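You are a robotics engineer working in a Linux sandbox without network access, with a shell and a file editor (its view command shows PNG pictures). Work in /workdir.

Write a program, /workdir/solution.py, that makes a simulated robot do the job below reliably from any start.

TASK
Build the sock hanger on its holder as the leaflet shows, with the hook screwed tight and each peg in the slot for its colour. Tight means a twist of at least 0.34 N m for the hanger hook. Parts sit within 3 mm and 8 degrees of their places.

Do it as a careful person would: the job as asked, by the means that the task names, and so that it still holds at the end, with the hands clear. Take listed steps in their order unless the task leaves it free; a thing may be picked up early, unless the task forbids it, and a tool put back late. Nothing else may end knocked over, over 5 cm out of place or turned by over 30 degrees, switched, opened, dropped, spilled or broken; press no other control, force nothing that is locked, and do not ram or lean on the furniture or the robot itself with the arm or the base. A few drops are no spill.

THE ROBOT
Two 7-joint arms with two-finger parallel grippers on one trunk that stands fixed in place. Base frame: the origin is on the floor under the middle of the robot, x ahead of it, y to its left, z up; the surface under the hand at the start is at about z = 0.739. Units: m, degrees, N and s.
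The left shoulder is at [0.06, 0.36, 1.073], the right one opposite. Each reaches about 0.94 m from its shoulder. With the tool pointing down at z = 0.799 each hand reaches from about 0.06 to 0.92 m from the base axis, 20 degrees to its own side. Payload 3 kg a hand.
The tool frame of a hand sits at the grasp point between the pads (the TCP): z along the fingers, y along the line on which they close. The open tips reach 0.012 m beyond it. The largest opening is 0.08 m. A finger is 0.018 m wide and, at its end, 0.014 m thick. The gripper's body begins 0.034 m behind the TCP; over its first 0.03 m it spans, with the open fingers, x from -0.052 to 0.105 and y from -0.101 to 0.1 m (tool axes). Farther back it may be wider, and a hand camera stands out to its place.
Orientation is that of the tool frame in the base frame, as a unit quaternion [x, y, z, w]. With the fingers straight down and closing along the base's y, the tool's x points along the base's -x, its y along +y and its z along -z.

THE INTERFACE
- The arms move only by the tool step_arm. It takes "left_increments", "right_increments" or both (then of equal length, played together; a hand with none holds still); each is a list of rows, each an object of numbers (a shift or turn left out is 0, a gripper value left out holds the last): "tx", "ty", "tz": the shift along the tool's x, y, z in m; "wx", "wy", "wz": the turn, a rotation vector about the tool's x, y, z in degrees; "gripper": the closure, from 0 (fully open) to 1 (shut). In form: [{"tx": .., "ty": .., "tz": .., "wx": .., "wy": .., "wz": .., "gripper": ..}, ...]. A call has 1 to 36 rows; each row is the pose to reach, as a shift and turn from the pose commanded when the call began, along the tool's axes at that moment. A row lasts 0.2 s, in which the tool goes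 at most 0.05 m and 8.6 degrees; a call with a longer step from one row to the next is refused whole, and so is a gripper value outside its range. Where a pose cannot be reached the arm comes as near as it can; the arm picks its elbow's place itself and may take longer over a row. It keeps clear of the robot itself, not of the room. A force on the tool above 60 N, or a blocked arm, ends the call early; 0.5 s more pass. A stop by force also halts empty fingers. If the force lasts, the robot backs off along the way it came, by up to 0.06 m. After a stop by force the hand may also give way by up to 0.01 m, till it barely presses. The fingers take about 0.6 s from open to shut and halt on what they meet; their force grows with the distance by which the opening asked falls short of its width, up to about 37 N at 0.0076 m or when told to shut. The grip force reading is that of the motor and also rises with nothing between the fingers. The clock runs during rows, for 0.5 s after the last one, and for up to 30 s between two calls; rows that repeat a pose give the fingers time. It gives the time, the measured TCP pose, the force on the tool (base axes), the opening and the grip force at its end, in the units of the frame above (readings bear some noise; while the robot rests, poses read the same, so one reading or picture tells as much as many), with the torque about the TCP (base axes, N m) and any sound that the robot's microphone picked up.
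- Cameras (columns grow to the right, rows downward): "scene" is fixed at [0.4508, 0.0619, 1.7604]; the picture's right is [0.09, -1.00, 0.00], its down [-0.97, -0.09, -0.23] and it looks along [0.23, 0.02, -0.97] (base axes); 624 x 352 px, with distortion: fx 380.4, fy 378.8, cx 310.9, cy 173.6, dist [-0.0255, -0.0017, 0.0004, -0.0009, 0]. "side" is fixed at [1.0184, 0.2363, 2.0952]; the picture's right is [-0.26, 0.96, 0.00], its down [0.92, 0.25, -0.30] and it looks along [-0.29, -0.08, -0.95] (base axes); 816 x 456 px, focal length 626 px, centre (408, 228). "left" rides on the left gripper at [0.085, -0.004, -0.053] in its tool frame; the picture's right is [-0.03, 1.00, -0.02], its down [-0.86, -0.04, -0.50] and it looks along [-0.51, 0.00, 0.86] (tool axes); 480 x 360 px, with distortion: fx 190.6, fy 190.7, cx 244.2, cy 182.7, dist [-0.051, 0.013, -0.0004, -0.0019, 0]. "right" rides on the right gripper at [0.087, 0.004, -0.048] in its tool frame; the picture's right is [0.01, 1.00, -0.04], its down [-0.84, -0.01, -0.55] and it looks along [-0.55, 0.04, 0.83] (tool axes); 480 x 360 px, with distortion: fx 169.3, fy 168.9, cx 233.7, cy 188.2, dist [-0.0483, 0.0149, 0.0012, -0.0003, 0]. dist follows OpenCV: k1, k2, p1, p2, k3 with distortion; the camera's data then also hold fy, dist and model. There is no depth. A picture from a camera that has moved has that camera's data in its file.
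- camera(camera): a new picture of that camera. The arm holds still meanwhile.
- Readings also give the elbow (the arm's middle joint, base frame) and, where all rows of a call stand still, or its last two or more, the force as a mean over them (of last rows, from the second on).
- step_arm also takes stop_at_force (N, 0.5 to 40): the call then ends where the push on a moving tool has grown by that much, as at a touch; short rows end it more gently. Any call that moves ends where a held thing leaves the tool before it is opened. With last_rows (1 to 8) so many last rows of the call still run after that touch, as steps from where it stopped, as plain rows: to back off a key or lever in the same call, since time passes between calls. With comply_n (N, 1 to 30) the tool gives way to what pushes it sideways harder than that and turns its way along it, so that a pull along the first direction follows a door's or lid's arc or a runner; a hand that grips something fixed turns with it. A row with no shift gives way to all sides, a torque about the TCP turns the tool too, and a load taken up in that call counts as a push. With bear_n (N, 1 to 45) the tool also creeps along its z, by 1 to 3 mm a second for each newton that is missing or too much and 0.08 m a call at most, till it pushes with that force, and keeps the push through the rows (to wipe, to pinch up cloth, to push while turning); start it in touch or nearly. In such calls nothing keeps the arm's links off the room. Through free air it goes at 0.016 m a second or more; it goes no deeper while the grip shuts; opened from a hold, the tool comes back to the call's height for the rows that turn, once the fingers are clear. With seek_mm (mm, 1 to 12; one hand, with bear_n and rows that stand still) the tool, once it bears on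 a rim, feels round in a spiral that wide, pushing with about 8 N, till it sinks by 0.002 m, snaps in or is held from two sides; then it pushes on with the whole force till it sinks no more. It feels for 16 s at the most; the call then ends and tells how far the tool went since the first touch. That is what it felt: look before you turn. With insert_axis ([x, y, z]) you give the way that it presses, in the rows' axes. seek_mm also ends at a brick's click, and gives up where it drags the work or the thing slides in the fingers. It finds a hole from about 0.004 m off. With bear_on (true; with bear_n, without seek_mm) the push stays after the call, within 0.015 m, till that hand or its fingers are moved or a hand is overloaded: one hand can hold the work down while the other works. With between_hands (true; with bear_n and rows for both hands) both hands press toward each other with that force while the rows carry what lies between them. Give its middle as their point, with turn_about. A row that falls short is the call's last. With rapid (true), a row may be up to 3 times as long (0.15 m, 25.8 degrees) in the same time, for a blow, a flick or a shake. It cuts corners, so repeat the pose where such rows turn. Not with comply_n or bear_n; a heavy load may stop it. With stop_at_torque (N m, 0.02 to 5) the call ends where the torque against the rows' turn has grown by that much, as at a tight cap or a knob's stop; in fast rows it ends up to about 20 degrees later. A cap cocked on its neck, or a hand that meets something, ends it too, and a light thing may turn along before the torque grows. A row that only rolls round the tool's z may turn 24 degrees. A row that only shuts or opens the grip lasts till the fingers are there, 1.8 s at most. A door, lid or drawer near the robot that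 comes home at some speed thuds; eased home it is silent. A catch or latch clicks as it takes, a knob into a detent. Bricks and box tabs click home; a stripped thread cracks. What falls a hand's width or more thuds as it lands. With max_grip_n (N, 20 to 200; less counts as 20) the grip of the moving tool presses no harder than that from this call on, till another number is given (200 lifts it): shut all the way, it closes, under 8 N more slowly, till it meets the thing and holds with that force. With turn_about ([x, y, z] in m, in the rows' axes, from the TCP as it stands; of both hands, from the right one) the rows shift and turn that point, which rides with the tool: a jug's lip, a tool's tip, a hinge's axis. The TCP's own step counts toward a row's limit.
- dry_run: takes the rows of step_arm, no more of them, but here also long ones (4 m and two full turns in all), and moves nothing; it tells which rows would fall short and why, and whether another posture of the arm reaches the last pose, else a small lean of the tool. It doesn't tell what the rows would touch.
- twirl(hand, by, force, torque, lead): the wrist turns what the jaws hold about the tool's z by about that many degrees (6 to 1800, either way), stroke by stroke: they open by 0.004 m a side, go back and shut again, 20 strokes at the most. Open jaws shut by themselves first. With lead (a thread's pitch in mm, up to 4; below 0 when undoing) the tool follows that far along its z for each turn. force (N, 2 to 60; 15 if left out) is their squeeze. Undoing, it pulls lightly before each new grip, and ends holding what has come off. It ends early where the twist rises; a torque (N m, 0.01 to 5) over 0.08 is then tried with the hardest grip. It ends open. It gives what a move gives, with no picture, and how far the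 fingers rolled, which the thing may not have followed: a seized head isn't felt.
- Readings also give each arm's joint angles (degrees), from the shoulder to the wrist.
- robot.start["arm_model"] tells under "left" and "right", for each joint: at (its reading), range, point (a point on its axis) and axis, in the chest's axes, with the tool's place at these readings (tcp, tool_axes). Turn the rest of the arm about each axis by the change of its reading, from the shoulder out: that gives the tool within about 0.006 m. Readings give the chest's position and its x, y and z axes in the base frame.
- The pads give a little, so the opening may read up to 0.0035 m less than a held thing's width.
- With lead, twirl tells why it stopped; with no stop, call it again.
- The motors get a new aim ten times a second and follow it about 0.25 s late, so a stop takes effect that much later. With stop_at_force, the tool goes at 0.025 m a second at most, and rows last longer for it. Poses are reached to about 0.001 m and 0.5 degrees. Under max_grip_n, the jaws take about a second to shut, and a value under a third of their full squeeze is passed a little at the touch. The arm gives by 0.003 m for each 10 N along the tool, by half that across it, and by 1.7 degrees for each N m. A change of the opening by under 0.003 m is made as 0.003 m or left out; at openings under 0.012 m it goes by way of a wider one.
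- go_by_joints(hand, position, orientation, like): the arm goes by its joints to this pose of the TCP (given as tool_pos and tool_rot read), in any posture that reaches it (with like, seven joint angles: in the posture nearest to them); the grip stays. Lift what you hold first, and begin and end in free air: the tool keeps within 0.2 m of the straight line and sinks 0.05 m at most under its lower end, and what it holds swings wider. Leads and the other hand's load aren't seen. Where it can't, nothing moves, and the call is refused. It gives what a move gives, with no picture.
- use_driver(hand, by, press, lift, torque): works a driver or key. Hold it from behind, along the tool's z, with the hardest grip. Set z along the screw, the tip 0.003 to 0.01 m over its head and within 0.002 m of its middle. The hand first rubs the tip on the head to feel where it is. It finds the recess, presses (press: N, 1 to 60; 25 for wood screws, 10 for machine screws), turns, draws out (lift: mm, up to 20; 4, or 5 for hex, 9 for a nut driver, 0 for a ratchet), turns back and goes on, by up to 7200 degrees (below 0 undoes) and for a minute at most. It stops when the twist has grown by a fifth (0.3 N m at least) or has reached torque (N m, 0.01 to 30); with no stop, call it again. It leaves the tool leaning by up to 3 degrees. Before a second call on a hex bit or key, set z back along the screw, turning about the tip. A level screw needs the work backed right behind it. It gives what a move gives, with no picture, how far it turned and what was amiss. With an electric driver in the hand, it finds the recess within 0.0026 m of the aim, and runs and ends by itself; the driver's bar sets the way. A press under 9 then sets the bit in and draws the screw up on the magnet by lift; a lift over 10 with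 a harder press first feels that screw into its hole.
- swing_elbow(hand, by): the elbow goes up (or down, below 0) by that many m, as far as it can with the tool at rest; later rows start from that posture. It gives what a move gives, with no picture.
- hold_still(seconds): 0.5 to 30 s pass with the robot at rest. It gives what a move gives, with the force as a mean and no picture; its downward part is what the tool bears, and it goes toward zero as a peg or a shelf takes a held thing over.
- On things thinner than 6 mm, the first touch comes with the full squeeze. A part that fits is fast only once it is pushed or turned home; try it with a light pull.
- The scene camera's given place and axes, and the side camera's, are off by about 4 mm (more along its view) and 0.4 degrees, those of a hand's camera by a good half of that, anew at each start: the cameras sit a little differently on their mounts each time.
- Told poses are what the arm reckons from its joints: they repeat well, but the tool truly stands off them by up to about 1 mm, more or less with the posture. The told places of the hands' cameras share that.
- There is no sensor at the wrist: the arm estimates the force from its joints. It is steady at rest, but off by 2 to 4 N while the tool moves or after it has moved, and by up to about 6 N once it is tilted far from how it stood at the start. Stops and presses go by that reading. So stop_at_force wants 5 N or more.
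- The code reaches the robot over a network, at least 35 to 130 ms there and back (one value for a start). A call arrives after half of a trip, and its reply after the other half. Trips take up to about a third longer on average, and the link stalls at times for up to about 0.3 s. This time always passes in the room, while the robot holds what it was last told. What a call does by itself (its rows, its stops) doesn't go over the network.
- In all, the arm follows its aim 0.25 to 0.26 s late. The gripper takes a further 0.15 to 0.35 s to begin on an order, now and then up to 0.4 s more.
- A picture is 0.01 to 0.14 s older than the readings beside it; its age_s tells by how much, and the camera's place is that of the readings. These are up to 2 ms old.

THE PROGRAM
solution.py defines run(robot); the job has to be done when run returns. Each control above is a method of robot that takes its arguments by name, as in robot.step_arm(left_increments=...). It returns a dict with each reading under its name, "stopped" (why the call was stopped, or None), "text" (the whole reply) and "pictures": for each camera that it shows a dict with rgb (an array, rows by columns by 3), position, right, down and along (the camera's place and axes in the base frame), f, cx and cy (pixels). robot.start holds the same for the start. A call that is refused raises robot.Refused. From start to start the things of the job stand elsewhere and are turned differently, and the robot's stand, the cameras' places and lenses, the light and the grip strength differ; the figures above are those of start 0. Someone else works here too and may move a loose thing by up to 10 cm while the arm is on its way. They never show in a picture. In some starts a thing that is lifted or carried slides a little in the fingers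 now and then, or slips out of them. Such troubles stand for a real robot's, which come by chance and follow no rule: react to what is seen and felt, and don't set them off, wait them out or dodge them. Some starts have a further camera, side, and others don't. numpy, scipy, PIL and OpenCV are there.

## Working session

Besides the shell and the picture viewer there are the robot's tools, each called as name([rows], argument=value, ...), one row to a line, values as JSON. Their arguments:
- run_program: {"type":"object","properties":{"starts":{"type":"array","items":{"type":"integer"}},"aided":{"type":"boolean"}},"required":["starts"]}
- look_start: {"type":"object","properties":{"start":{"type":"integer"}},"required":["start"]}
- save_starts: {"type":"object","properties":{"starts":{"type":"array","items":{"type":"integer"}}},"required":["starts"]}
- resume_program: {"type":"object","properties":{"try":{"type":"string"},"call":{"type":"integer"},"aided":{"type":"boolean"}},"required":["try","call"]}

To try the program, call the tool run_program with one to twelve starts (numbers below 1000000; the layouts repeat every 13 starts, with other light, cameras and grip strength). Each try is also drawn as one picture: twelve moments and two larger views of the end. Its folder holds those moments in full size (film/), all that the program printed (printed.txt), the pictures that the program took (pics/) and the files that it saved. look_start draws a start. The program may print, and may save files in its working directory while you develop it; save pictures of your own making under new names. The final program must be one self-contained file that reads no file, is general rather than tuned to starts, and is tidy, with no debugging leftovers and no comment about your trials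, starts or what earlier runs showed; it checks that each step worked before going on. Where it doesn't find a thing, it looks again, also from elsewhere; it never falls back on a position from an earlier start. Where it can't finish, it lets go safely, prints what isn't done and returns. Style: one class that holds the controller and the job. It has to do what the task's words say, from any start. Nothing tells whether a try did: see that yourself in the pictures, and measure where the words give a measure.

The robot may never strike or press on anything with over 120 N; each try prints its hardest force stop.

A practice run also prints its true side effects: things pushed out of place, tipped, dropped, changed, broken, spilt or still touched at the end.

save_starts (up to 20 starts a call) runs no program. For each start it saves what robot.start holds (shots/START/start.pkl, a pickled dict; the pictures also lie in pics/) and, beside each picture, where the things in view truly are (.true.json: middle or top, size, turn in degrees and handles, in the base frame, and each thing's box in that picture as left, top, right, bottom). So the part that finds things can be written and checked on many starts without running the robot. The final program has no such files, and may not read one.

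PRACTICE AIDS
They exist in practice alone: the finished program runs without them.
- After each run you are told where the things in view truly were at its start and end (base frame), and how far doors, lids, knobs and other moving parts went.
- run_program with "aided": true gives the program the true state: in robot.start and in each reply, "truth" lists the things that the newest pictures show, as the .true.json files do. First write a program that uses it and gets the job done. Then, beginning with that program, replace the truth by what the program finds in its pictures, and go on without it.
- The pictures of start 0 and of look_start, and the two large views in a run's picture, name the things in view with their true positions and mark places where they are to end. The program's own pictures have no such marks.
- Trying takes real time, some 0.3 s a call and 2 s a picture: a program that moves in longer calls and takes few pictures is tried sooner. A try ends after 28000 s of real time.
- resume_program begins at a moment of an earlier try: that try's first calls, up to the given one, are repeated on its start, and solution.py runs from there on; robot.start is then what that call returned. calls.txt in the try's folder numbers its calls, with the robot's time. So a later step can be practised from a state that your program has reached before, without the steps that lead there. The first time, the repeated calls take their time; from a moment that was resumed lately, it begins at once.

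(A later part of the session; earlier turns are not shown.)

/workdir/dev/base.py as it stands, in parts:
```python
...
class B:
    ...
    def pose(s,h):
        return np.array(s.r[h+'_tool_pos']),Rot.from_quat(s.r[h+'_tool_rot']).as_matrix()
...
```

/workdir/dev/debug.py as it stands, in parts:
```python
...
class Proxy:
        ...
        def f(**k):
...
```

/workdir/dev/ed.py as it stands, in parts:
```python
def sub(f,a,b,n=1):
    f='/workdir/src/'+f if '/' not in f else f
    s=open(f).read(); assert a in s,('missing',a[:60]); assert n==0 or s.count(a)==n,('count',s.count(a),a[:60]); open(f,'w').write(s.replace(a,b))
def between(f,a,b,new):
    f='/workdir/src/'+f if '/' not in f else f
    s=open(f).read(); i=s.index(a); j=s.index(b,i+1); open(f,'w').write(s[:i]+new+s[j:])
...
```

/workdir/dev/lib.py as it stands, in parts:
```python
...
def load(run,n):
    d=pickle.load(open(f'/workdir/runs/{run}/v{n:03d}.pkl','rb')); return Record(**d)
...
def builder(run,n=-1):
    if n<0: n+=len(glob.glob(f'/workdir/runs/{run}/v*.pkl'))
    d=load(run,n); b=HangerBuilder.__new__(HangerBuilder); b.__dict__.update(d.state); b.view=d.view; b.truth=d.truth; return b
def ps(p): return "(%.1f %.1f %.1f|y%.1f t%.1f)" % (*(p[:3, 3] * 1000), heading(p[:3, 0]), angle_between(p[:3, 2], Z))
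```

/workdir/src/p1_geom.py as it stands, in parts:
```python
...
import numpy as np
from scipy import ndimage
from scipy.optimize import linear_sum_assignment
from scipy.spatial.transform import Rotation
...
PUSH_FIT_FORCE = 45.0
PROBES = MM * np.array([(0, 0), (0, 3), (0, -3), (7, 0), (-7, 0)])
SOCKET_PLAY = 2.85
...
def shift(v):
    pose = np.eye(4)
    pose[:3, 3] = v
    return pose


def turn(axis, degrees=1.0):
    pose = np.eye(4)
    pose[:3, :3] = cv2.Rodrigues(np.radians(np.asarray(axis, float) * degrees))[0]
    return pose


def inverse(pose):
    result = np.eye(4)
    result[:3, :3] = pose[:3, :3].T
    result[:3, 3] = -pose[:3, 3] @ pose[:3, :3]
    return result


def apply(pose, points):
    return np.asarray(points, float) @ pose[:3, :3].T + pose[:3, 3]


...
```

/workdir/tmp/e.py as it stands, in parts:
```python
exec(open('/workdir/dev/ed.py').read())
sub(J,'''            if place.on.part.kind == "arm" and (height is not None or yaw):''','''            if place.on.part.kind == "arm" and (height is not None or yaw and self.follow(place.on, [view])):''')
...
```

```bash
cd /workdir; grep -n "^70[345]\b\|^ *70[345][ :]" runs/025_start29/calls.txt | cut -c1-600; cd dev; cat > /tmp/fk.py <<'E'
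from lib import *
st=pickle.load(open('/workdir/shots/0/start.pkl','rb')); m=st['arm_model']['left']
def fk(q):
    T=np.eye(4)
    J=m['joints'] if 'joints' in m else [m[k] for k in m if isinstance(m[k],dict)]
    for j,a in zip(J,q): T=T@shift(j['point'])@turn(j['axis'],a-j['at'])@shift(-np.array(j['point']))
    E=shift(m['tcp']); E[:3,:3]=np.array(m['tool_axes']).T
    return shift(st['chest position'])@T@E
q=np.array([14,53,4,64,-14,60,-98]); print(ps(fk(q+.5*np.sign(q))))
E
cp /tmp/fk.py fk.py; python fk.py; grep -n "def gap" -A4 ../src/p1_geom.py; grep -n "def rotation_of" -A4 ../src/p1_geom.py; grep -n "def blend" -A6 ../src/p1_geom.py
```

```text
703:703 1397.0 s camera
704:704 1404.4 s step_arm
705:705 1405.2 s step_arm
(528.0 235.3 1020.6|y179.9 t179.9)
118:def gap(a, b):
119-    """The distance and the angle between two poses."""
120-    cosine = (np.sum(a[:3, :3] * b[:3, :3]) - 1) / 2
121-    return np.linalg.norm(a[:3, 3] - b[:3, 3]), np.degrees(np.arccos(np.clip(cosine, -1, 1)))
122-
113:def rotation_of(pose):
114-    """The rotation vector of a pose, in degrees."""
115-    return Rotation.from_matrix(pose[:3, :3]).as_rotvec(degrees=True)
116-
117-
124:def blend(a, b, share):
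125-    step = inverse(a) @ b
126-    return a @ shift(share * step[:3, 3]) @ turn(rotation_of(step), share)
127-
128-
129-def angle_between(a, b):
130-    return np.degrees(np.arccos(np.clip(unit(a) @ unit(b), -1, 1)))
```

```bash
cd /workdir/dev; python - <<'E'
exec(open('fk.py').read())
print(str(m)[:500])
E
```

```text
(528.0 235.3 1020.6|y179.9 t179.9)
{'at': [8.42, -7.26, 6.42, 134.8, 0.98, 52.52, 14.12], 'range': [[-164.0, 164.0], [-99.0, 99.0], [-164.0, 164.0], [6.0, 174.0], [-164.0, 164.0], [-33.0, 179.0], [-209.0, 119.0]], 'point': [[0.06, 0.36, 0.0], [0.06, 0.36, 0.0], [0.0205, 0.3658, 0.3135], [0.0996, 0.3448, 0.3238], [0.4431, 0.2566, 0.155], [0.4431, 0.2566, 0.155], [0.5282, 0.2352, 0.0479]], 'axis': [[0.0, 0.0, -1.0], [0.1464, 0.9892, 0.0], [0.125, -0.0185, -0.992], [0.2552, 0.9668, 0.0141], [-0.7684, 0.1939, 0.6098], [0.2451, 0.9695
```

```bash
cd /workdir/dev; cat > fk.py <<'E'
from lib import *
st=pickle.load(open('/workdir/shots/0/start.pkl','rb')); m=st['arm_model']['left']
def fk(q):
    T=np.eye(4)
    for p,ax,at,a in zip(m['point'],m['axis'],m['at'],q): T=T@shift(p)@turn(ax,a-at)@shift(-np.array(p))
    E=shift(m['tcp']); E[:3,:3]=np.array(m['tool_axes']).T
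    return shift(st['chest position'])@T@E
q=np.array([14,53,4,64,-14,60,-98]); print(ps(fk(q+.5*np.sign(q))))
E
python fk.py; cd ..; sed -n 1835,1858p runs/025_start29/log.txt | grep -v refit | cut -c1-200
```

```text
(808.4 152.2 885.6|y57.4 t170.7)
    let_go move[-26.4 left peg/red(629.7 -16.5 824.8|y-134.8 t0.0) grip(0.0 0.0 13.6|y-15.0 t180.0) end(658.2 15.7 801.5|y-137.1 t0.0) final=arm 3]
      #700  l 1r g28  [627.3 -13.  838. ] F [-0.5, 0.5, -1.0] Tz -0.02 w28.2/0 q [ 43  40 -11  96  10  44  55] t1393  
      #701  l 4r   [626.5 -13.  883.8] F [-0.9, -0.9, -3.4] Tz 0.01 w28.2/0 q [ 43  35 -11  96   9  48  56] t1395  
  inspect
    look_at [0.72   0.0737 0.8113] 0.22 0 -10
      travel left (719.8 73.7 954.0|y180.0 t170.0) 0.08
        #702  l 7r g80  [719.4  73.9 953.9] F [-0.6, -3.2, -1.6] Tz 0.01 w79.6/0 q [27 44 -7 68  8 76 18] t1397  
      =travel True 
      PIC 105 left
    =look_at view105 
  =inspect None cpu2.5
  swing arm 1 [3.265,0.8456]
    travel left (812.2 161.3 889.8|y58.1 t170.0) 0.02785
      #704  l 19r g28  [811.5 161.8 889.9] F [0.0, -0.9, -1.2] Tz 0.07 w27.5/0 q [ 14  52   4  65 -14  60 -98] t1404  
      #705  l 1r g28  [812.7 161.3 890.1] F [0.0, -0.6, -1.8] Tz 0.04 w27.5/0 q [ 14  53   4  64 -14  60 -98] t1405  
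    =travel False 
  inspect
    look_at [0.7198 0.074  0.8113] 0.22 0 -10
```

```bash
cd /workdir/dev; sed -n 99,112p ../src/p1_geom.py; python - <<'E'
from lib import *
for r in (29,34,25,12,0):
    b=builder('025_start%d'%r)
    print(r,['%.0e'%np.abs(p.pose[:3,:3]@p.pose[:3,:3].T-np.eye(3)).max() for p in b.parts if p.kind in('arm','holder','hub','rack')])
E
```

```text
    return pose


def inverse(pose):
    result = np.eye(4)
    result[:3, :3] = pose[:3, :3].T
    result[:3, 3] = -pose[:3, 3] @ pose[:3, :3]
    return result


def apply(pose, points):
    return np.asarray(points, float) @ pose[:3, :3].T + pose[:3, 3]


29 ['4e-10', '2e-13', '3e-13', '4e-07', '1e-03', '1e-02', '1e-02', '2e-02']
34 ['6e-10', '5e-14', '5e-13', '3e-07', '2e-03', '2e-03', '1e-02', '2e-03']
25 ['1e-10', '3e-13', '2e-13', '7e-05', '1e-03', '5e-06', '6e-05', '6e-08']
12 ['6e-11', '5e-13', '3e-13', '3e-08', '2e-05', '1e-05', '1e-04', '2e-04']
0 ['5e-12', '3e-13', '5e-13', '1e-09', '8e-08', '7e-07', '1e-06', '2e-06']
```

```bash
cd /workdir/src && cat > /tmp/e3.py <<'E'
exec(open('/workdir/dev/ed.py').read())
between(G,"def inverse(pose):","def apply(","")
sub(G,"from scipy import ndimage\n","from numpy.linalg import inv as inverse\nfrom scipy import ndimage\n")
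sub(G,"[(0, 0), (0, 3), (0, -3), (7, 0), (-7, 0)]","[(0, 0), (0, 1.7), (0, -1.7), (0, 3.4), (0, -3.4), (7, 0), (-7, 0), (0, 5), (0, -5)]")
E
python /tmp/e3.py; cd ..; cat src/p3_vision.py; sed -n 150,250p src/p2_shapes.py
```

```text
# ---------------------------------------------------------------------------- pictures

def make_view(picture, hand=None, tool=None, opening=0.0, mount=None, balance=1.0):
    """A picture with its camera; mount holds the correction that all views of a camera share."""
    u, _, vt = np.linalg.svd(np.array([picture["right"], picture["down"], picture["along"]]).T)
    told = shift(picture["position"])
    told[:3, :3] = u @ vt
    rgb = np.asarray(picture["rgb"])
    return Record(rgb=rgb, told=told, hand=hand, tool=tool, opening=opening, balance=balance,
                  mount=np.eye(4) if mount is None else mount,
                  focal=np.array([picture["f"], picture.get("fy", picture["f"])]),
                  centre=np.array([picture["cx"], picture["cy"]]) - PIXEL_OFFSET,
                  distortion=np.array(picture.get("dist", np.zeros(5)), float))


def camera_of(view):
    return view.told @ view.mount


def project(view, points):
    """Pixels of points, and whether they fall within the picture."""
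    local = apply(inverse(camera_of(view)), points)
    depth = np.maximum(local[..., 2], 1e-4)
    x, y = (local[..., 0] / depth).clip(-9, 9), (local[..., 1] / depth).clip(-9, 9)
    k1, k2, p1, p2, k3 = view.distortion
    r2 = np.minimum(x * x + y * y, 5.0)
    gain = 1 + r2 * (k1 + r2 * (k2 + r2 * k3))
    pixels = np.stack([x * gain + 2 * p1 * x * y + p2 * (r2 + 2 * x * x),
                       y * gain + 2 * p2 * x * y + p1 * (r2 + 2 * y * y)], -1) * view.focal + view.centre
    limit = np.array(view.rgb.shape[1::-1]) - 4
    return pixels, (r2 < 4.0) & (pixels > 3).all(-1) & (pixels < limit).all(-1)


def rays_of(view, pixels):
    normal = (np.reshape(pixels, (-1, 1, 2)) - view.centre) / view.focal
    normal = cv2.undistortPoints(normal, np.eye(3), view.distortion).reshape(-1, 2)
    return unit(np.c_[normal, np.ones(len(normal))] @ camera_of(view)[:3, :3].T)


def on_level(view, pixels, height):
    """Where the pixels' sight lines meet a level plane."""
    eye, rays = camera_of(view)[:3, 3], rays_of(view, pixels)
    return eye + rays * ((height - eye[2]) / np.minimum(rays[:, 2:], -1e-3))


def sample(image, pixels):
    pixels = np.asarray(pixels, np.float32)
    grid = pixels.reshape(-1, pixels.shape[-2], 2)
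    values = cv2.remap(image, grid, None, cv2.INTER_LINEAR, borderMode=cv2.BORDER_REPLICATE)
    return values.reshape(pixels.shape[:-1] + image.shape[2:])


def in_sight(view, points, parts, scale):
    """Which points the picture shows, hidden neither by the fingers nor by the parts."""
    eye = camera_of(view)[:3, 3]
    seen = project(view, points)[1]
    if view.tool is not None:
        into = inverse(view.tool)
        body = [[(-0.03, -0.11, -0.1), (0.018, 0.11, -0.032)]]
        boxes = np.vstack([grown(finger_boxes(view.opening), 2 * MM), body])
        seen &= ~hidden_by(boxes, (), apply(into, eye), apply(into, points))
    for part in parts:
        shape, into = model(part.kind), inverse(part.pose)
        origin, local = apply(into, eye) / scale, apply(into, points) / scale
        rays = local - origin
        nearest = (-rays @ origin / (rays ** 2).sum(1)).clip(0, 1)
        near = seen & (np.linalg.norm(origin + nearest[:, None] * rays, axis=1) < shape.reach)
        if near.any():
            seen[near] = ~hidden_by(grown(shape.boxes, -MM), shape.cylinders + MM * np.array([-1, 1, -1]),
                                    origin, local[near])
    return seen


def best_views(views, place, parts, scale):
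    """The three views that show most of the ground round a place, from nearby and from above."""
    points = place + 0.035 * np.array(list(product(range(-2, 3), range(-2, 3), [0])))
    merits = []
    for view in views:
        toward = camera_of(view)[:3, 3] - place
        merits.append(in_sight(view, points, parts, scale).mean() ** 3 * toward[2] / (toward @ toward))
    return [views[n] for n in np.argsort(merits)[::-1][:3] if merits[n] >= 0.1 * max(merits)]


def outline(part, view, scale, others=()):
    """The part's edges that a view should show: points, tangents and their sample numbers."""
    shape = model(part.kind)
    eye = apply(inverse(part.pose), camera_of(view)[:3, 3]) / scale
    toward = eye - shape.points
    span = np.linalg.norm(toward, axis=1)
    sideways = unit(np.cross(shape.tangents, toward))
    across = np.cross(sideways, shape.tangents)
    facing = np.c_[(shape.normals_a * across).sum(1), (shape.normals_b * across).sum(1)]
    outward = shape.normals_a + shape.normals_b
    is_round, is_crease = ~outward.any(1), (facing > 0).all(1)
    sideways[(sideways * outward).sum(1) < 0] *= -1
    points = shape.points + shape.radii[:, None] * np.where(is_crease[:, None], unit(outward), sideways)
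    face_pixels = (facing * shape.widths).min(1) * view.focal[0] / span
    keep = np.where(is_crease, (face_pixels > 3.0) & (shape.radii < 1.5 * MM), is_round | (facing > 0).any(1))
    keep &= np.abs((shape.tangents * toward).sum(1)) < 0.97 * span
    numbers = np.flatnonzero(keep)
    points = apply(part.pose, scale * points[numbers])
    seen = in_sight(view, points, [part] + [p for p in others if p is not part], scale)
    return points[seen], shape.tangents[numbers[seen]] @ part.pose[:3, :3].T, numbers[seen]


def find_edges(view, points, tangents, reach):
    """Searches across each model edge for the picture's edge.

    Gives the offsets in pixels, the edges' strengths and how a point's offset changes as it moves.
    """
    pixels = project(view, points)[0]
    slopes = np.stack([project(view, points + 1e-4 * axis)[0] - pixels for axis in (X, Y, Z)], -1) / 1e-4
    along = unit(np.einsum("nij,nj->ni", slopes, tangents))
    across = along[:, ::-1] * (1, -1)
    steps = np.arange(-reach - 1.5, reach + 1.6, 0.5)
    line = pixels[:, None] + steps[:, None] * across[:, None]
    image, blur = view.rgb.astype(np.float32), max(1.0, reach / 3)
    profile = np.mean([sample(image, line + side * along[:, None]) for side in (-1.5, -0.5, 0.5, 1.5)], 0)
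    change = np.linalg.norm(ndimage.gaussian_filter1d(profile, blur, axis=1, order=1, mode="nearest"), axis=-1)
    change = (change * 24 / np.sqrt(profile.mean((1, 2)) + 44)[:, None])[:, 2:-2]
    before, here, after = change[:, :-2], change[:, 1:-1], change[:, 2:]
    steps = steps[3:-3]
    merit = here * ((here >= before) & (here > after)) * np.exp(-(steps / reach) ** 2)
    best = np.arange(len(points)), merit.argmax(1)
    bend = np.minimum(before[best] - 2 * here[best] + after[best], -1e-6)
    offsets = steps[best[1]] + (0.25 * (before[best] - after[best]) / bend).clip(-0.5, 0.5)
    return offsets, here[best] * (merit[best] > 0), np.einsum("ni,nij->nj", across, slopes)


def edge_weights(offsets, strengths, tolerance):
    return ((strengths - 2) / 8).clip(0, 1) / (1 + (offsets / tolerance) ** 2) ** 2


def fit(body, views, scale, freedom, reaches=(4, 3, 2, 2), others=(), frame=None, calibrate=False):
    """Moves parts, as one rigid body, so that their edges match the pictures.

    freedom holds the expected errors along (mm) and about (degrees) the axes of frame. With
    calibrate, the scale and the camera's mount are fitted too. Gives the share of the edges
    that were found in place, their number, and the scale.
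    """
    frame = shift(middle_of(body[0], scale)) if frame is None else frame
    mounts = list({id(view.mount): view.mount for view in views}.values())
    sigmas = [MM * np.array(freedom[:3]), np.radians(freedom[3:]), [0.03]]
    sigmas += [[3 * MM] * 3 + [0.005] * 3] * len(mounts) + [[0.25 * MM] * 3 + [0.0005] * 3] * len(views)
    stiffness = 1 / np.maximum(np.concatenate(sigmas if calibrate else sigmas[:2]), 1e-7) ** 2
    total = np.zeros(len(stiffness))
    for number, mount in enumerate(mounts if calibrate else ()):
        total[7 + 6 * number:][:6] = np.r_[mount[:3, 3], np.radians(rotation_of(mount))]
    found = expected = 0
    for reach in reaches:
        normal, right, found, expected = np.diag(stiffness), -stiffness * total, 0, 0
        for (number, view), part in product(enumerate(views), body):
            points, tangents, _ = outline(part, view, scale, [*body, *others])
            if len(points) < 4:
                continue
            offsets, strengths, slopes = find_edges(view, points, tangents, reach)
            rows = np.zeros((len(points), len(total)))
            rows[:, :6] = motion_slopes(frame, points, slopes)
            if calibrate:
                shared = 7 + 6 * [mount is view.mount for mount in mounts].index(True)
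                own = 7 + 6 * (len(mounts) + number)
                rows[:, 6] = (slopes * (points - part.pose[:3, 3])).sum(1)
                rows[:, shared:shared + 6] = rows[:, own:own + 6] = -motion_slopes(camera_of(view), points, slopes)
                offsets = offsets - rows[:, own:own + 6] @ total[own:own + 6]
            weights = edge_weights(offsets, strengths, reach / 2.5) * 2
            normal += rows.T @ (rows * weights[:, None])
            right += rows.T @ (weights * offsets)
            found += np.sum((np.abs(offsets) < 0.9) & (strengths > 3))
            expected += len(points)
        step = np.linalg.solve(normal, right)
        total += step
        motion = frame @ small_motion(step[:6]) @ inverse(frame)
        frame = frame @ shift(step[:3])
        for part in body:
            part.pose = motion @ part.pose
        if calibrate:
            scale *= 1 + step[6]
            for number, mount in enumerate(mounts):
                mount[:] = mount @ small_motion(step[7 + 6 * number:][:6])
    return Record(share=found / max(expected, 1), count=found, scale=scale)


def small_motion(step):
    return shift(step[:3]) @ turn(np.degrees(step[3:]))


def motion_slopes(frame, points, slopes):
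    return np.c_[slopes @ frame[:3, :3], np.cross(points - frame[:3, 3], slopes) @ frame[:3, :3]]


        "holder": holder_model, "hub": hub_model, "arm": arm_model, "rack": rack_model,
        "peg": peg_model, "hook": hook_model, "leaflet": leaflet_model}[kind](SIZE)
    edges, boxes = np.reshape(edges, (-1, 15)), MM * np.reshape(boxes, (-1, 2, 3))
    cylinders, beads = MM * np.reshape(cylinders, (-1, 3)), MM * np.reshape(beads, (-1, 4))
    circle = np.array([turn(Z, angle)[:3, 0] for angle in range(0, 360, 20)])
    ball = unit([p for p in product((-1, 0, 1), repeat=3) if any(p)])
    pieces = [np.array(list(product(*box.T))) for box in boxes]
    pieces += [np.vstack([radius * circle + z * Z for z in ends]) for radius, *ends in cylinders]
    pieces += [np.vstack([bead[:3] + bead[3] * ball for bead in beads[i:i + 3]])
               for i in range(0, len(beads) - 1, 2)]
    corners = np.vstack(pieces)
    return Record(points=MM * edges[:, :3], tangents=edges[:, 3:6], normals_a=edges[:, 6:9],
                  normals_b=edges[:, 9:12], radii=MM * edges[:, 12], widths=MM * edges[:, 13:],
                  boxes=boxes, cylinders=cylinders, beads=beads, corners=corners,
                  piece_ends=np.cumsum([len(piece) for piece in pieces])[:-1],
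                  middle=MM * np.array(MIDDLE.get(kind, (0, 0, 60))),
                  reach=np.linalg.norm(corners, axis=1).max())


@lru_cache(maxsize=None)
def rests(kind):
    """The poses, unscaled, in which a part can lie on the plane z = 0 with its middle over the origin."""
    shape, poses = model(kind), []
    for azimuth in {"hub": (0,), "arm": (90, 270, 0, 180), "hook": range(0, 360, 30), "peg": (0, 90)}[kind]:
        plane = np.array([turn(Z, azimuth)[:3, 0], Z])
        profile = (shape.corners - shape.middle) @ plane.T
        hull = cv2.convexHull(np.float32(profile / MM).round(2))[:, 0] * MM
        for a, b in zip(hull, np.roll(hull, -1, 0)):
            along = unit(b - a)
            foot = a - (a @ along) * along
            up = -unit(foot) @ plane
            stable = a @ along < -2 * MM and b @ along > 2 * MM and foot[0] > -0.1 * MM
            if stable and all(angle_between(up, pose[2, :3]) > 5 for pose in poses):
                axis = unit(np.cross(up, Z)) if abs(up[2]) < 0.9999 else X
                poses.append(shift(np.linalg.norm(foot) * Z) @ turn(axis, angle_between(up, Z))
                             @ shift(-shape.middle))
    return poses


@lru_cache(maxsize=None)
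def inner_points(kind):
    """Points that fill a part evenly, unscaled and from its middle."""
    shape = model(kind)
    points = np.random.default_rng(0).uniform(shape.corners.min(0), shape.corners.max(0), (3000, 1, 3))
    radius, bottom, top = shape.cylinders.T
    inside = ((points > shape.boxes[:, 0]) & (points < shape.boxes[:, 1])).all(-1).any(1)
    inside |= ((np.linalg.norm(points[..., :2], axis=-1) < radius) & (points[..., 2] > bottom) & (points[..., 2] < top)).any(1)
    return np.vstack([points[inside, 0][:80], shape.beads[:, :3], shape.beads[:, :3]]) - shape.middle


def new_part(kind, pose, colour=None, carrier=None):
    return Record(kind=kind, pose=pose, colour=colour, carrier=carrier)


def is_upright(part):
    return angle_between(part.pose[:3, 2], Z) < 2.5


def scaled(pose, scale):
    return shift(pose[:3, 3] * (scale - 1)) @ pose


def middle_of(part, scale):
    return apply(part.pose, scale * model(part.kind).middle)


def hidden_by(boxes, cylinders, eye, points):
    """Which of the sight lines from the eye to the points run through one of the solids."""
    rays = points - eye
    rays = np.where(np.abs(rays) < 1e-9, 1e-9, rays)
    cuts = (boxes[None] - eye) / rays[:, None, None]
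    enter, leave = cuts.min(2).max(-1), cuts.max(2).min(-1)
    hidden = ((enter < leave) & (enter < 1) & (leave > 0)).any(1)
    for radius, bottom, top in cylinders:
        cuts = np.sort((np.array([bottom, top]) - eye[2]) / rays[:, 2:], 1).clip(0, 1)
        nearest = (-rays[:, :2] @ eye[:2] / (rays[:, :2] ** 2).sum(1)).clip(cuts[:, 0], cuts[:, 1])
        inside = np.linalg.norm(eye[:2] + nearest[:, None] * rays[:, :2], axis=1) < radius
        hidden |= inside & (cuts[:, 0] < cuts[:, 1])
    return hidden


def finger_boxes(opening):
    """The two fingers in the tool frame."""
    boxes = []
    for side in (-1, 1):
        for half, inner, outer, back, front in ((9, 0, 14, -8, 11), (9.5, 3, 19, -20, -8), (11, 4, 26, -36, -20)):
            ys = sorted((side * (opening / MM / 2 + inner), side * (opening / MM / 2 + outer)))
            boxes.append([(-half, ys[0], back), (half, ys[1], front)])
    return MM * np.array(boxes)


def grown(boxes, margin):
    return boxes + margin * np.array([[-1], [1]])
```

```bash
cd /workdir; grep -n "push_home" runs/025_start17/log.txt | cut -c1-60; n=$(grep -n "push_home" runs/025_start17/log.txt | sed -n 4p | cut -d: -f1); dev/ln 025_start17 $((n-22)) $((n+75)) 190 | grep -v "travel\|PIC\|refit arm\|look_at\|work_in\|g80"
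```

```text
764:      push_home peg/yellow(687.7 69.7 829.2|y137.6 t0.0)
840:      push_home peg/yellow(695.1 -15.3 834.2|y-126.9 t0.
939:      push_home peg/blue(790.1 101.0 849.4|y49.8 t0.0) b
1024:      push_home peg/blue(803.5 -26.1 830.4|y-38.0 t0.0)
1057:      push_home peg/blue(803.5 -26.1 830.4|y-38.0 t0.0)
1090:      push_home peg/blue(803.5 -26.1 830.4|y-38.0 t0.0)
1167:      push_home peg/blue(676.6 -43.4 828.5|y-125.4 t0.0
1417:      push_home peg/red(831.0 -43.7 830.7|y-36.5 t0.0) 
1552:      push_home peg/red(657.2 -69.1 829.7|y-125.9 t0.0)
 #378 r 2r [801.6 -27.7 920.5] F [-2.7, 0.7, -0.6] Tz 0.1 w17.7/38 t800 
 =aim (801.8 -27.9 841.0|y-24.3 t170.0) 
 insert_peg move[5.2 right peg/blue(801.6 -27.7 905.8|y-39.0 t0.1) grip(0.0 0.0 14.7|y15.0 t170.0) end(801.8 -27.9 826.3|y-39.3 t0.0) final=blue peg of arm 4] (801.8 -27.9 841.0|y-24.3 t170.
 #379 r 11r {'saf': 7} [801.2 -27.7 867.9] F [0.2, -0.1, -0.4] Tz 0.21 w17.7/38 t803 
 #380 r 5r {'saf': 40.0} [803.8 -27.3 862.6] F [-2.2, -2.3, 23.6] Tz 0.11 w17.9/38 t804 
 #381 r 14r {'saf': 21.4} [805.1 -26.6 845.9] F [-3.8, 0.4, 2.3] Tz 0.26 w17.9/38 t808 STOP r14 force
 =press False 
 =insert_peg True 
 =insert True 
 =deliver True 
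 #382 r 1r g27 [805.8 -26.8 845.7] F [-1.5, 0.3, 2.3] Tz 0.21 w27.8/0 t808 
 #383 r 4r [805.8 -26.8 891.4] F [-0.3, 0.6, 0.1] Tz -0.02 w27.8/0 t810 
 height_in_place peg/blue(805.4 -26.5 831.2|y-38.9 t1.2) blue peg of arm 4 view62
 refit peg 0.81 n43 /8 d [-1.9 0.4 -0.8] [-0.4 1.1 0.9] (803.5 -26.1 830.4|y-38.0 t0.0) TRUE d[-1.5 1.1 1.3] y-38.0 t5
 =height_in_place 0.004163 
 push_home peg/blue(803.5 -26.1 830.4|y-38.0 t0.0) blue peg of arm 4
 #385 r 20r g0 [807.9 -26.9 921.9] F [0.6, -1.0, 0.9] Tz 0.1 w0.0/29 t815 
 #386 r 4r g0 [807.5 -26. 895.4] F [-0.5, 0.3, 0.5] Tz 0.12 w0.0/30 t816 
 #387 r 9r {'saf': 40.0} [807.3 -25.6 857.2] F [-4.0, 0.7, 6.1] Tz 0.2 w0.0/29 t819 
 #388 r 7r {'saf': 38.9} [807.9 -24.9 857. ] F [-7.8, -1.5, 24.8] Tz 0.3 w0.0/29 t821 
 #389 r 7r {'saf': 20.2} [808.7 -23.9 856.6] F [-13.0, -3.6, 40.7] Tz 0.42 w0.0/29 t823 
 #390 r 7r {'saf': 7.0} [810.5 -23.1 855. ] F [-0.1, 1.0, 2.8] Tz 0.1 w0.0/30 t824 STOP r5 force
 =press False 
 feel_in right
 #391 r 3r {'bear_n': 10, 'seek_mm': 4, 'insert_axis': [0.273494812736069, -0.009079463318848093, 0.9618306247735637]} [813.3 -17.9 853.7] F [-6.6, 3.0, 7.4] Tz 0.04 w0.0/30 t841 {'the right
 #392 r 1r [813.7 -18.6 853.8] F [-5.3, 2.1, 5.5] Tz 0.1 w0.0/30 t842 
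 #393 r 5r {'saf': 39.5} [814.7 -18.5 853.4] F [-7.6, 0.0, 17.3] Tz 0.14 w0.0/30 t844 
 #394 r 5r {'saf': 27.7} [815.5 -18.1 852.9] F [-9.4, -0.8, 29.2] Tz 0.06 w0.0/30 t845 
 #395 r 5r {'saf': 15.8} [816. -17.6 852.7] F [-12.9, -1.9, 41.4] Tz 0.07 w0.0/29 t847 
 #396 r 1r [816.3 -18.7 853. ] F [-3.2, 2.3, 5.0] Tz 0.15 w0.0/29 t848 
 =press False 
 #397 r 3r [807.6 -27.8 893.3] F [-0.3, -0.3, 1.3] Tz 0.0 w0.0/30 t849 
 height_in_place peg/blue(803.5 -26.1 830.4|y-38.0 t0.0) blue peg of arm 4 view63
 refit peg 0.53 n40 /8 d [0. 0. 0.] [ 0. -0. 0.] (803.5 -26.1 830.4|y-38.0 t0.0) TRUE d[-1.5 3.1 -1.7] y-36.0 t8
 push_home peg/blue(803.5 -26.1 830.4|y-38.0 t0.0) blue peg of arm 4
 #400 r 1r g0 [808.6 -23.4 894.5] F [1.7, 0.0, 1.3] Tz 0.09 w0.0/29 t852 
 #401 r 9r {'saf': 40.0} [809.3 -24.5 853.8] F [-1.0, 0.4, 3.6] Tz 0.14 w0.0/30 t855 
 #402 r 5r {'saf': 40.0} [809.4 -24. 853.6] F [-3.8, -2.6, 16.6] Tz 0.21 w0.0/29 t856 
 #403 r 5r {'saf': 28.4} [810. -23.4 853.5] F [-8.9, -4.7, 30.5] Tz 0.29 w0.0/29 t858 
 #404 r 5r {'saf': 14.5} [810.3 -22.8 853. ] F [-12.6, -5.7, 43.1] Tz 0.29 w0.0/29 t859 
 #405 r 1r [810.4 -23.2 853.6] F [-3.5, 0.7, 6.1] Tz 0.01 w0.0/29 t860 
 =press False 
 feel_in right
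 #406 r 3r {'bear_n': 10, 'seek_mm': 4, 'insert_axis': [0.272833575913997, -0.007373993848698073, 0.9620329849172016]} [812.3 -25.3 852.4] F [-0.4, -3.4, 9.2] Tz 0.2 w0.0/29 t877 {'the right
 #407 r 1r [812.2 -25.4 852.4] F [2.1, -1.7, 4.7] Tz 0.15 w0.0/29 t878 
 #408 r 5r {'saf': 40.0} [812.8 -24.4 852.2] F [-1.7, -3.8, 15.5] Tz 0.12 w0.0/29 t879 
 #409 r 5r {'saf': 29.5} [813.2 -24.1 852. ] F [-2.5, -4.8, 26.5] Tz 0.02 w0.0/29 t881 
 #410 r 5r {'saf': 18.5} [814.4 -23.6 851.3] F [-3.3, -5.3, 37.0] Tz -0.01 w0.0/29 t882 
 #411 r 1r [814.3 -23.2 851.7] F [1.5, -2.9, 4.5] Tz 0.14 w0.0/29 t883 
 =press True 
 #412 r 3r [806. -21.4 891.8] F [-0.3, 0.2, 1.4] Tz 0.17 w0.0/30 t884 
 height_in_place peg/blue(803.5 -26.1 830.4|y-38.0 t0.0) blue peg of arm 4 view64
 refit peg 0.54 n48 /8 d [0. 0. 0.] [ 0. -0. 0.] (803.5 -26.1 830.4|y-38.0 t0.0) TRUE d[-3.5 0.1 -3.7] y-38.0 t8
 push_home peg/blue(803.5 -26.1 830.4|y-38.0 t0.0) blue peg of arm 4
 #415 r 12r g0 [804.8 -25.1 893.5] F [0.4, 0.5, 0.9] Tz 0.09 w0.0/25 t891 
 #416 r 9r {'saf': 40.0} [805. -25.5 853.4] F [0.2, -0.3, 3.5] Tz 0.05 w0.0/25 t894 
 #417 r 5r {'saf': 40.0} [805.7 -25. 852.4] F [-2.1, -1.5, 16.0] Tz 0.17 w0.0/25 t895 
 #418 r 5r {'saf': 29.0} [806.6 -24.4 852.4] F [-3.0, -2.6, 28.2] Tz 0.22 w0.0/25 t897 
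 #419 r 5r {'saf': 16.8} [806.1 -23.4 850.5] F [-11.3, -4.5, 38.0] Tz 0.25 w0.0/25 t898 
```

```bash
cd /workdir; dev/ln 025_start17 1100 1120 190 | grep -v "travel\|PIC\|look_at\|work_in\|g80"; cd dev; cat > fin.py <<'E'
from lib import *
for run in sorted(sum([glob.glob('/workdir/runs/%s*'%p) for p in sys.argv[1:]],[])):
    run=run.split('/')[-1]; b=builder(run)
    if not b.truth: continue
    P=[x for x in b.truth if 'peg' in x['name']]; A=[x for x in b.truth if 'arm' in x['name']]
    top=np.median([a['foot_top_z'][1] for a in A])
    print(run,len(P),'tilts',[x['tilt'] for x in P],'heights',[int(round(1000*(x['centre'][2]-top)+30.5)) for x in P])
E
python fin.py 024 025
```

```text
 #420 r 1r [805.7 -23.4 850.7] F [-0.7, -0.8, 7.6] Tz 0.08 w0.0/25 t899 
 =press True 
 #421 r 4r [805. -26. 893.3] F [0.3, 0.9, 1.1] Tz -0.08 w0.0/25 t900 
 height_in_place peg/blue(803.5 -26.1 830.4|y-38.0 t0.0) blue peg of arm 4 view65
 refit arm 0.85 n157 /8 d [ 1.8 2.8 -0. ] [-0. -0. 2.2] (796.4 -17.5 803.7|y-35.6 t0.0) TRUE d[ 1.6 -0.5 -1. ] y-36.0 t0
 refit peg 0.81 n48 /8 d [ 0.8 3.1 -3.6] [-0. -0. 2.4] (804.3 -23.0 826.8|y-35.6 t0.0) TRUE d[ 1.7 -0. -1.1] y-37.0 t0
 =height_in_place 0.0005621 
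 =sits True cpu3.1
=advance None cpu9.2
advance [4]
 =next_move move[3.4 right peg/blue(833.3 -148.6 814.0|y74.8 t0.0) grip(0.0 0.0 15.7|y180.0 t160.0) end(675.5 -41.4 826.3|y53.0 t0.0) final=blue peg of arm 3] cpu2.9
024_start0 11 tilts [0, 0, 0, 1, 3, 0, 0, 0, 0, 0, 0] heights [1, 1, 1, 1, 1, 1, 1, 1, 1, 1, 1]
024_start10 11 tilts [0, 0, 0, 0, 0, 0, 0, 0, 0, 0, 0] heights [1, 1, 1, 1, 1, 1, 1, 1, 1, 1, 1]
024_start12 11 tilts [0, 0, 0, 0, 0, 0, 0, 0, 0, 0, 0] heights [0, 0, 0, 0, 0, 0, 0, 0, 0, 0, 0]
024_start15 11 tilts [0, 0, 2, 0, 0, 0, 3, 0, 0, 0, 0] heights [1, 1, 1, 1, 1, 1, 2, 1, 1, 1, 1]
024_start17 11 tilts [1, 0, 0, 0, 0, 1, 2, 0, 0, 1, 1] heights [1, 1, 1, 1, 1, 1, 1, 1, 1, 1, 1]
024_start20 11 tilts [0, 0, 0, 0, 0, 0, 0, 0, 0, 0, 0] heights [1, 1, 1, 1, 1, 1, 1, 1, 1, 1, 1]
024_start22 11 tilts [2, 3, 0, 2, 0, 0, 5, 0, 0, 1, 0] heights [2, 2, 1, 2, 1, 1, 2, 1, 1, 2, 1]
024_start24 11 tilts [50, 52, 53, 52, 55, 0, 0, 0, 0, 0, 0] heights [-60, 5, -60, 0, -75, -62, -62, -62, -62, -62, -62]
024_start6 11 tilts [0, 0, 0, 0, 0, 0, 0, 0, 0, 0, 0] heights [0, 0, 0, 0, 0, 0, 0, 0, 0, 0, 0]
024_start8 11 tilts [0, 0, 1, 2, 0, 0, 1, 0, 0, 0, 0] heights [1, 1, 2, 2, 1, 1, 1, 1, 1, 1, 1]
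025_start0 11 tilts [0, 1, 0, 0, 4, 0, 0, 0, 0, 0, 3] heights [1, 1, 1, 1, 1, 1, 1, 1, 1, 1, 2]
025_start12 11 tilts [1, 0, 0, 0, 0, 0, 0, 0, 1, 1, 0] heights [0, 0, 0, 0, 0, 0, 0, 0, 2, 0, 0]
025_start17 11 tilts [0, 0, 0, 0, 0, 0, 0, 0, 1, 1, 0] heights [1, 1, 1, 1, 1, 1, 1, 1, 1, 1, 1]
025_start24 11 tilts [0, 1, 3, 0, 0, 0, 0, 0, 0, 0, 0] heights [1, 1, 2, 1, 1, 1, 1, 1, 1, 1, 1]
025_start25 11 tilts [0, 0, 0, 0, 0, 0, 0, 0, 1, 0, 0] heights [0, 0, 0, 0, 0, 0, 0, 0, 0, 0, 0]
025_start27 11 tilts [0, 0, 0, 0, 0, 0, 0, 0, 0, 0, 0] heights [0, 0, 0, 0, 0, 0, 0, 0, 0, 0, 0]
025_start29 11 tilts [2, 3, 0, 0, 0, 0, 0, 0, 0, 0, 0] heights [0, 0, 0, -1, -1, -1, 0, -1, 0, 0, 0]
025_start30 11 tilts [0, 0, 0, 2, 0, 0, 5, 0, 1, 0, 0] heights [1, 1, 1, 1, 1, 1, 2, 1, 1, 1, 1]
025_start31 11 tilts [0, 0, 0, 0, 0, 3, 0, 0, 1, 0, 0] heights [1, 1, 1, 1, 1, 2, 1, 1, 2, 1, 1]
025_start34 11 tilts [0, 2, 0, 3, 2, 1, 0, 0, 3, 1, 1] heights [1, 2, 1, 2, 2, 1, 1, 1, 2, 1, 1]
```

```bash
cd /workdir/dev; cat > tl.py <<'E'
from lib import *
import re
rows=[]
for run in sorted(sum([glob.glob('/workdir/runs/%s*'%p) for p in sys.argv[2:]],[])):
    t=open(run+'/log.txt').read().split('\n')
    for n,l in enumerate(t):
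        m=re.match(r'\s*insert_peg move\[\S+ (\w)\w+ peg.*grip\(.*?\|y(\S+) t(\S+)\) end\((\S+) (\S+) (\S+)\|y(\S+) .*final=(\w+) peg of arm (\d)\] \((\S+) (\S+) (\S+)\|',l)
        if not m: continue
        target=np.float64(m.groups()[-3:]); yaw=float(m[7]); F=0; pos=None; tilts=[]; ev=''
        for k in t[n+1:n+200]:
            k=k.strip()
            if k.startswith('=sits') or k.startswith('=insert False'): break
            mm=re.match(r"#\d+ +\w \d+r +\{'stop_at_force.*?\} \[(.*?)\] F \[(.*?)\]",k)
            if mm and not tilts: pos=np.float64(mm[1].split()); f=eval(mm[2]); F=max(F,f[2]); last=f
            mm=re.match(r"refit peg .*TRUE d\[(.*)\] y\S+ t(\d+)",k)
            if mm and np.linalg.norm(np.float64(mm[1].split()))<12: tilts.append(int(mm[2])); d=np.float64(mm[1].split())
            if k.startswith('push_home'): ev+='P'
            if k.startswith('feel_in'): ev+='f'
        if tilts:
            R=turn(Z,yaw)[:3,:3]
            rows.append((run[-11:],n+1,m[1],m[8][0]+m[9],'gy',m[2],'gt',m[3],'F',F,'dev',((pos-target)@R).round(1),'true',(d@R).round(1),ev,tilts))
print(len(rows),np.bincount([r[-1][-1] for r in rows]))
for r in rows:
    if max(r[-1])>=int(sys.argv[1]): print(*r)
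E
python tl.py 3 024 025
```

```text
214 [177  20   9   5   2   1]
024_start15 1381 r b3 gy 180.0 gt 180.0 F 26.0 dev [ 0.4 -0.5  0. ] true [-1.3  0.8  0. ]  [3]
024_start17 825 r y3 gy 135.0 gt 170.0 F 30.2 dev [-2.6  2.2 14.5] true [-0.9  0.7 -0.2] P [4, 0]
024_start17 968 r b1 gy 150.0 gt 160.0 F 41.1 dev [ 5.3 -2.9 -0.3] true [ 0.1 -0.6 -0.2] Pf [10, 0]
024_start17 1057 r b4 gy 15.0 gt 160.0 F 26.4 dev [0.5 3.7 9.1] true [ 1.5  1.5 -0.4] PfPfP [3, 10, 8, 0]
024_start17 1870 r r3 gy 180.0 gt 180.0 F 25.3 dev [ 2.2 -1.5  7.3] true [ 0.5 -0.5 -0.6] P [8, 0]
024_start22 765 r y3 gy 150.0 gt 180.0 F 26.5 dev [-1.2  0.6 -0.7] true [ 1.2 -0.9  0.6]  [4]
024_start22 819 r y2 gy -150.0 gt 180.0 F 27.8 dev [-3.3 -3.1  5.5] true [-0.1 -1.2 -0.4] Pf [10, 0]
024_start22 1029 r b1 gy 135.0 gt 170.0 F 27.4 dev [ 1.8 -1.3  0.2] true [-0.7  1.2 -1.6]  [5]
024_start22 1137 r b3 gy 180.0 gt 180.0 F 28.3 dev [ 1.9 -0.7 -1.9] true [ 1.6 -0.6 -1.8] P [6, 0]
/024_start8 1129 r b3 gy 180.0 gt 180.0 F 20.2 dev [ 3.3 -1.3  9.1] true [ 0.2  0.4 -0.6] Pf [10, 0]
/025_start0 1256 l r2 gy -0.0 gt 180.0 F 30.7 dev [-0.  -0.9  0.1] true [-0.3 -0.9 -0.5]  [3]
025_start17 745 r y2 gy 135.0 gt 180.0 F 36.9 dev [ 0.4 -3.7 -0.2] true [-0.4 -1.  -0.7] P [5, 0]
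025_start17 822 r y3 gy -135.0 gt 180.0 F 27.5 dev [-2.5 -0.1 15.9] true [-0.6  0.9 -1. ] Pf [3, 0]
025_start17 920 r b1 gy 150.0 gt 160.0 F 35.7 dev [ 6.  -3.1  5.5] true [ 0.5 -1.1 -0.9] Pf [12, 0]
025_start17 1006 r b4 gy 15.0 gt 170.0 F 23.6 dev [1.7 3.1 4.9] true [ 1.3  1.1 -1.1] PfPfP [5, 8, 8, 0]
025_start17 1148 r b3 gy 180.0 gt 160.0 F 26.6 dev [-0.1 -0.8  1.1] true [ 1.2 -1.  -1.2] P [6, 0]
025_start17 1533 r r3 gy 180.0 gt 180.0 F 35.4 dev [ 1.3 -1.1  0.6] true [ 0.5 -0.3 -1.1] P [4, 0]
025_start24 858 r y3 gy -165.0 gt 170.0 F 26.8 dev [ 0.1 -0.8 -0.1] true [-1.3 -0.5  0.7]  [3]
025_start24 1089 r b2 gy 180.0 gt 180.0 F 27.3 dev [ 0.3  3.1 -0.9] true [0.3 0.5 0.4] fP [3, 0]
025_start24 1446 r r3 gy 180.0 gt 180.0 F 28.4 dev [ 1.7 -1.6 -0.9] true [ 1.1 -0.1  0. ] fP [6, 0]
025_start29 857 r y2 gy -135.0 gt 180.0 F 29.0 dev [-1.1 -1.4  0.8] true [1.9 1.7 0.3]  [3]
025_start29 1089 r b2 gy 180.0 gt 170.0 F 3.1 dev [ 3.4  4.2 48.8] true [0.5 0.2 0. ] fPf [3, 3, 0]
025_start29 1258 r b3 gy 180.0 gt 180.0 F 30.5 dev [ 3.8 -0.2 14.9] true [ 0.4  0.2 -0.5] Pf [12, 12, 0]
025_start30 1069 r b4 gy 120.0 gt 160.0 F 8.3 dev [-0.8  0.5 -5.5] true [-0.9 -0.6 -1.7] P [4, 0]
025_start34 858 r y3 gy 135.0 gt 170.0 F 26.1 dev [ 3.5 -2.8  9.9] true [ 0.4 -0.5 -0.4] Pf [10, 0]
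025_start34 1079 l y4 gy -30.0 gt 180.0 F 40.7 dev [-2.3 -1.   0.2] true [ 1.7 -0.9 -0.8]  [3]
025_start34 1587 l r2 gy -0.0 gt 180.0 F 38.7 dev [-0.7 -0.4  0.2] true [ 1.2 -0.5  0.1]  [4]
```

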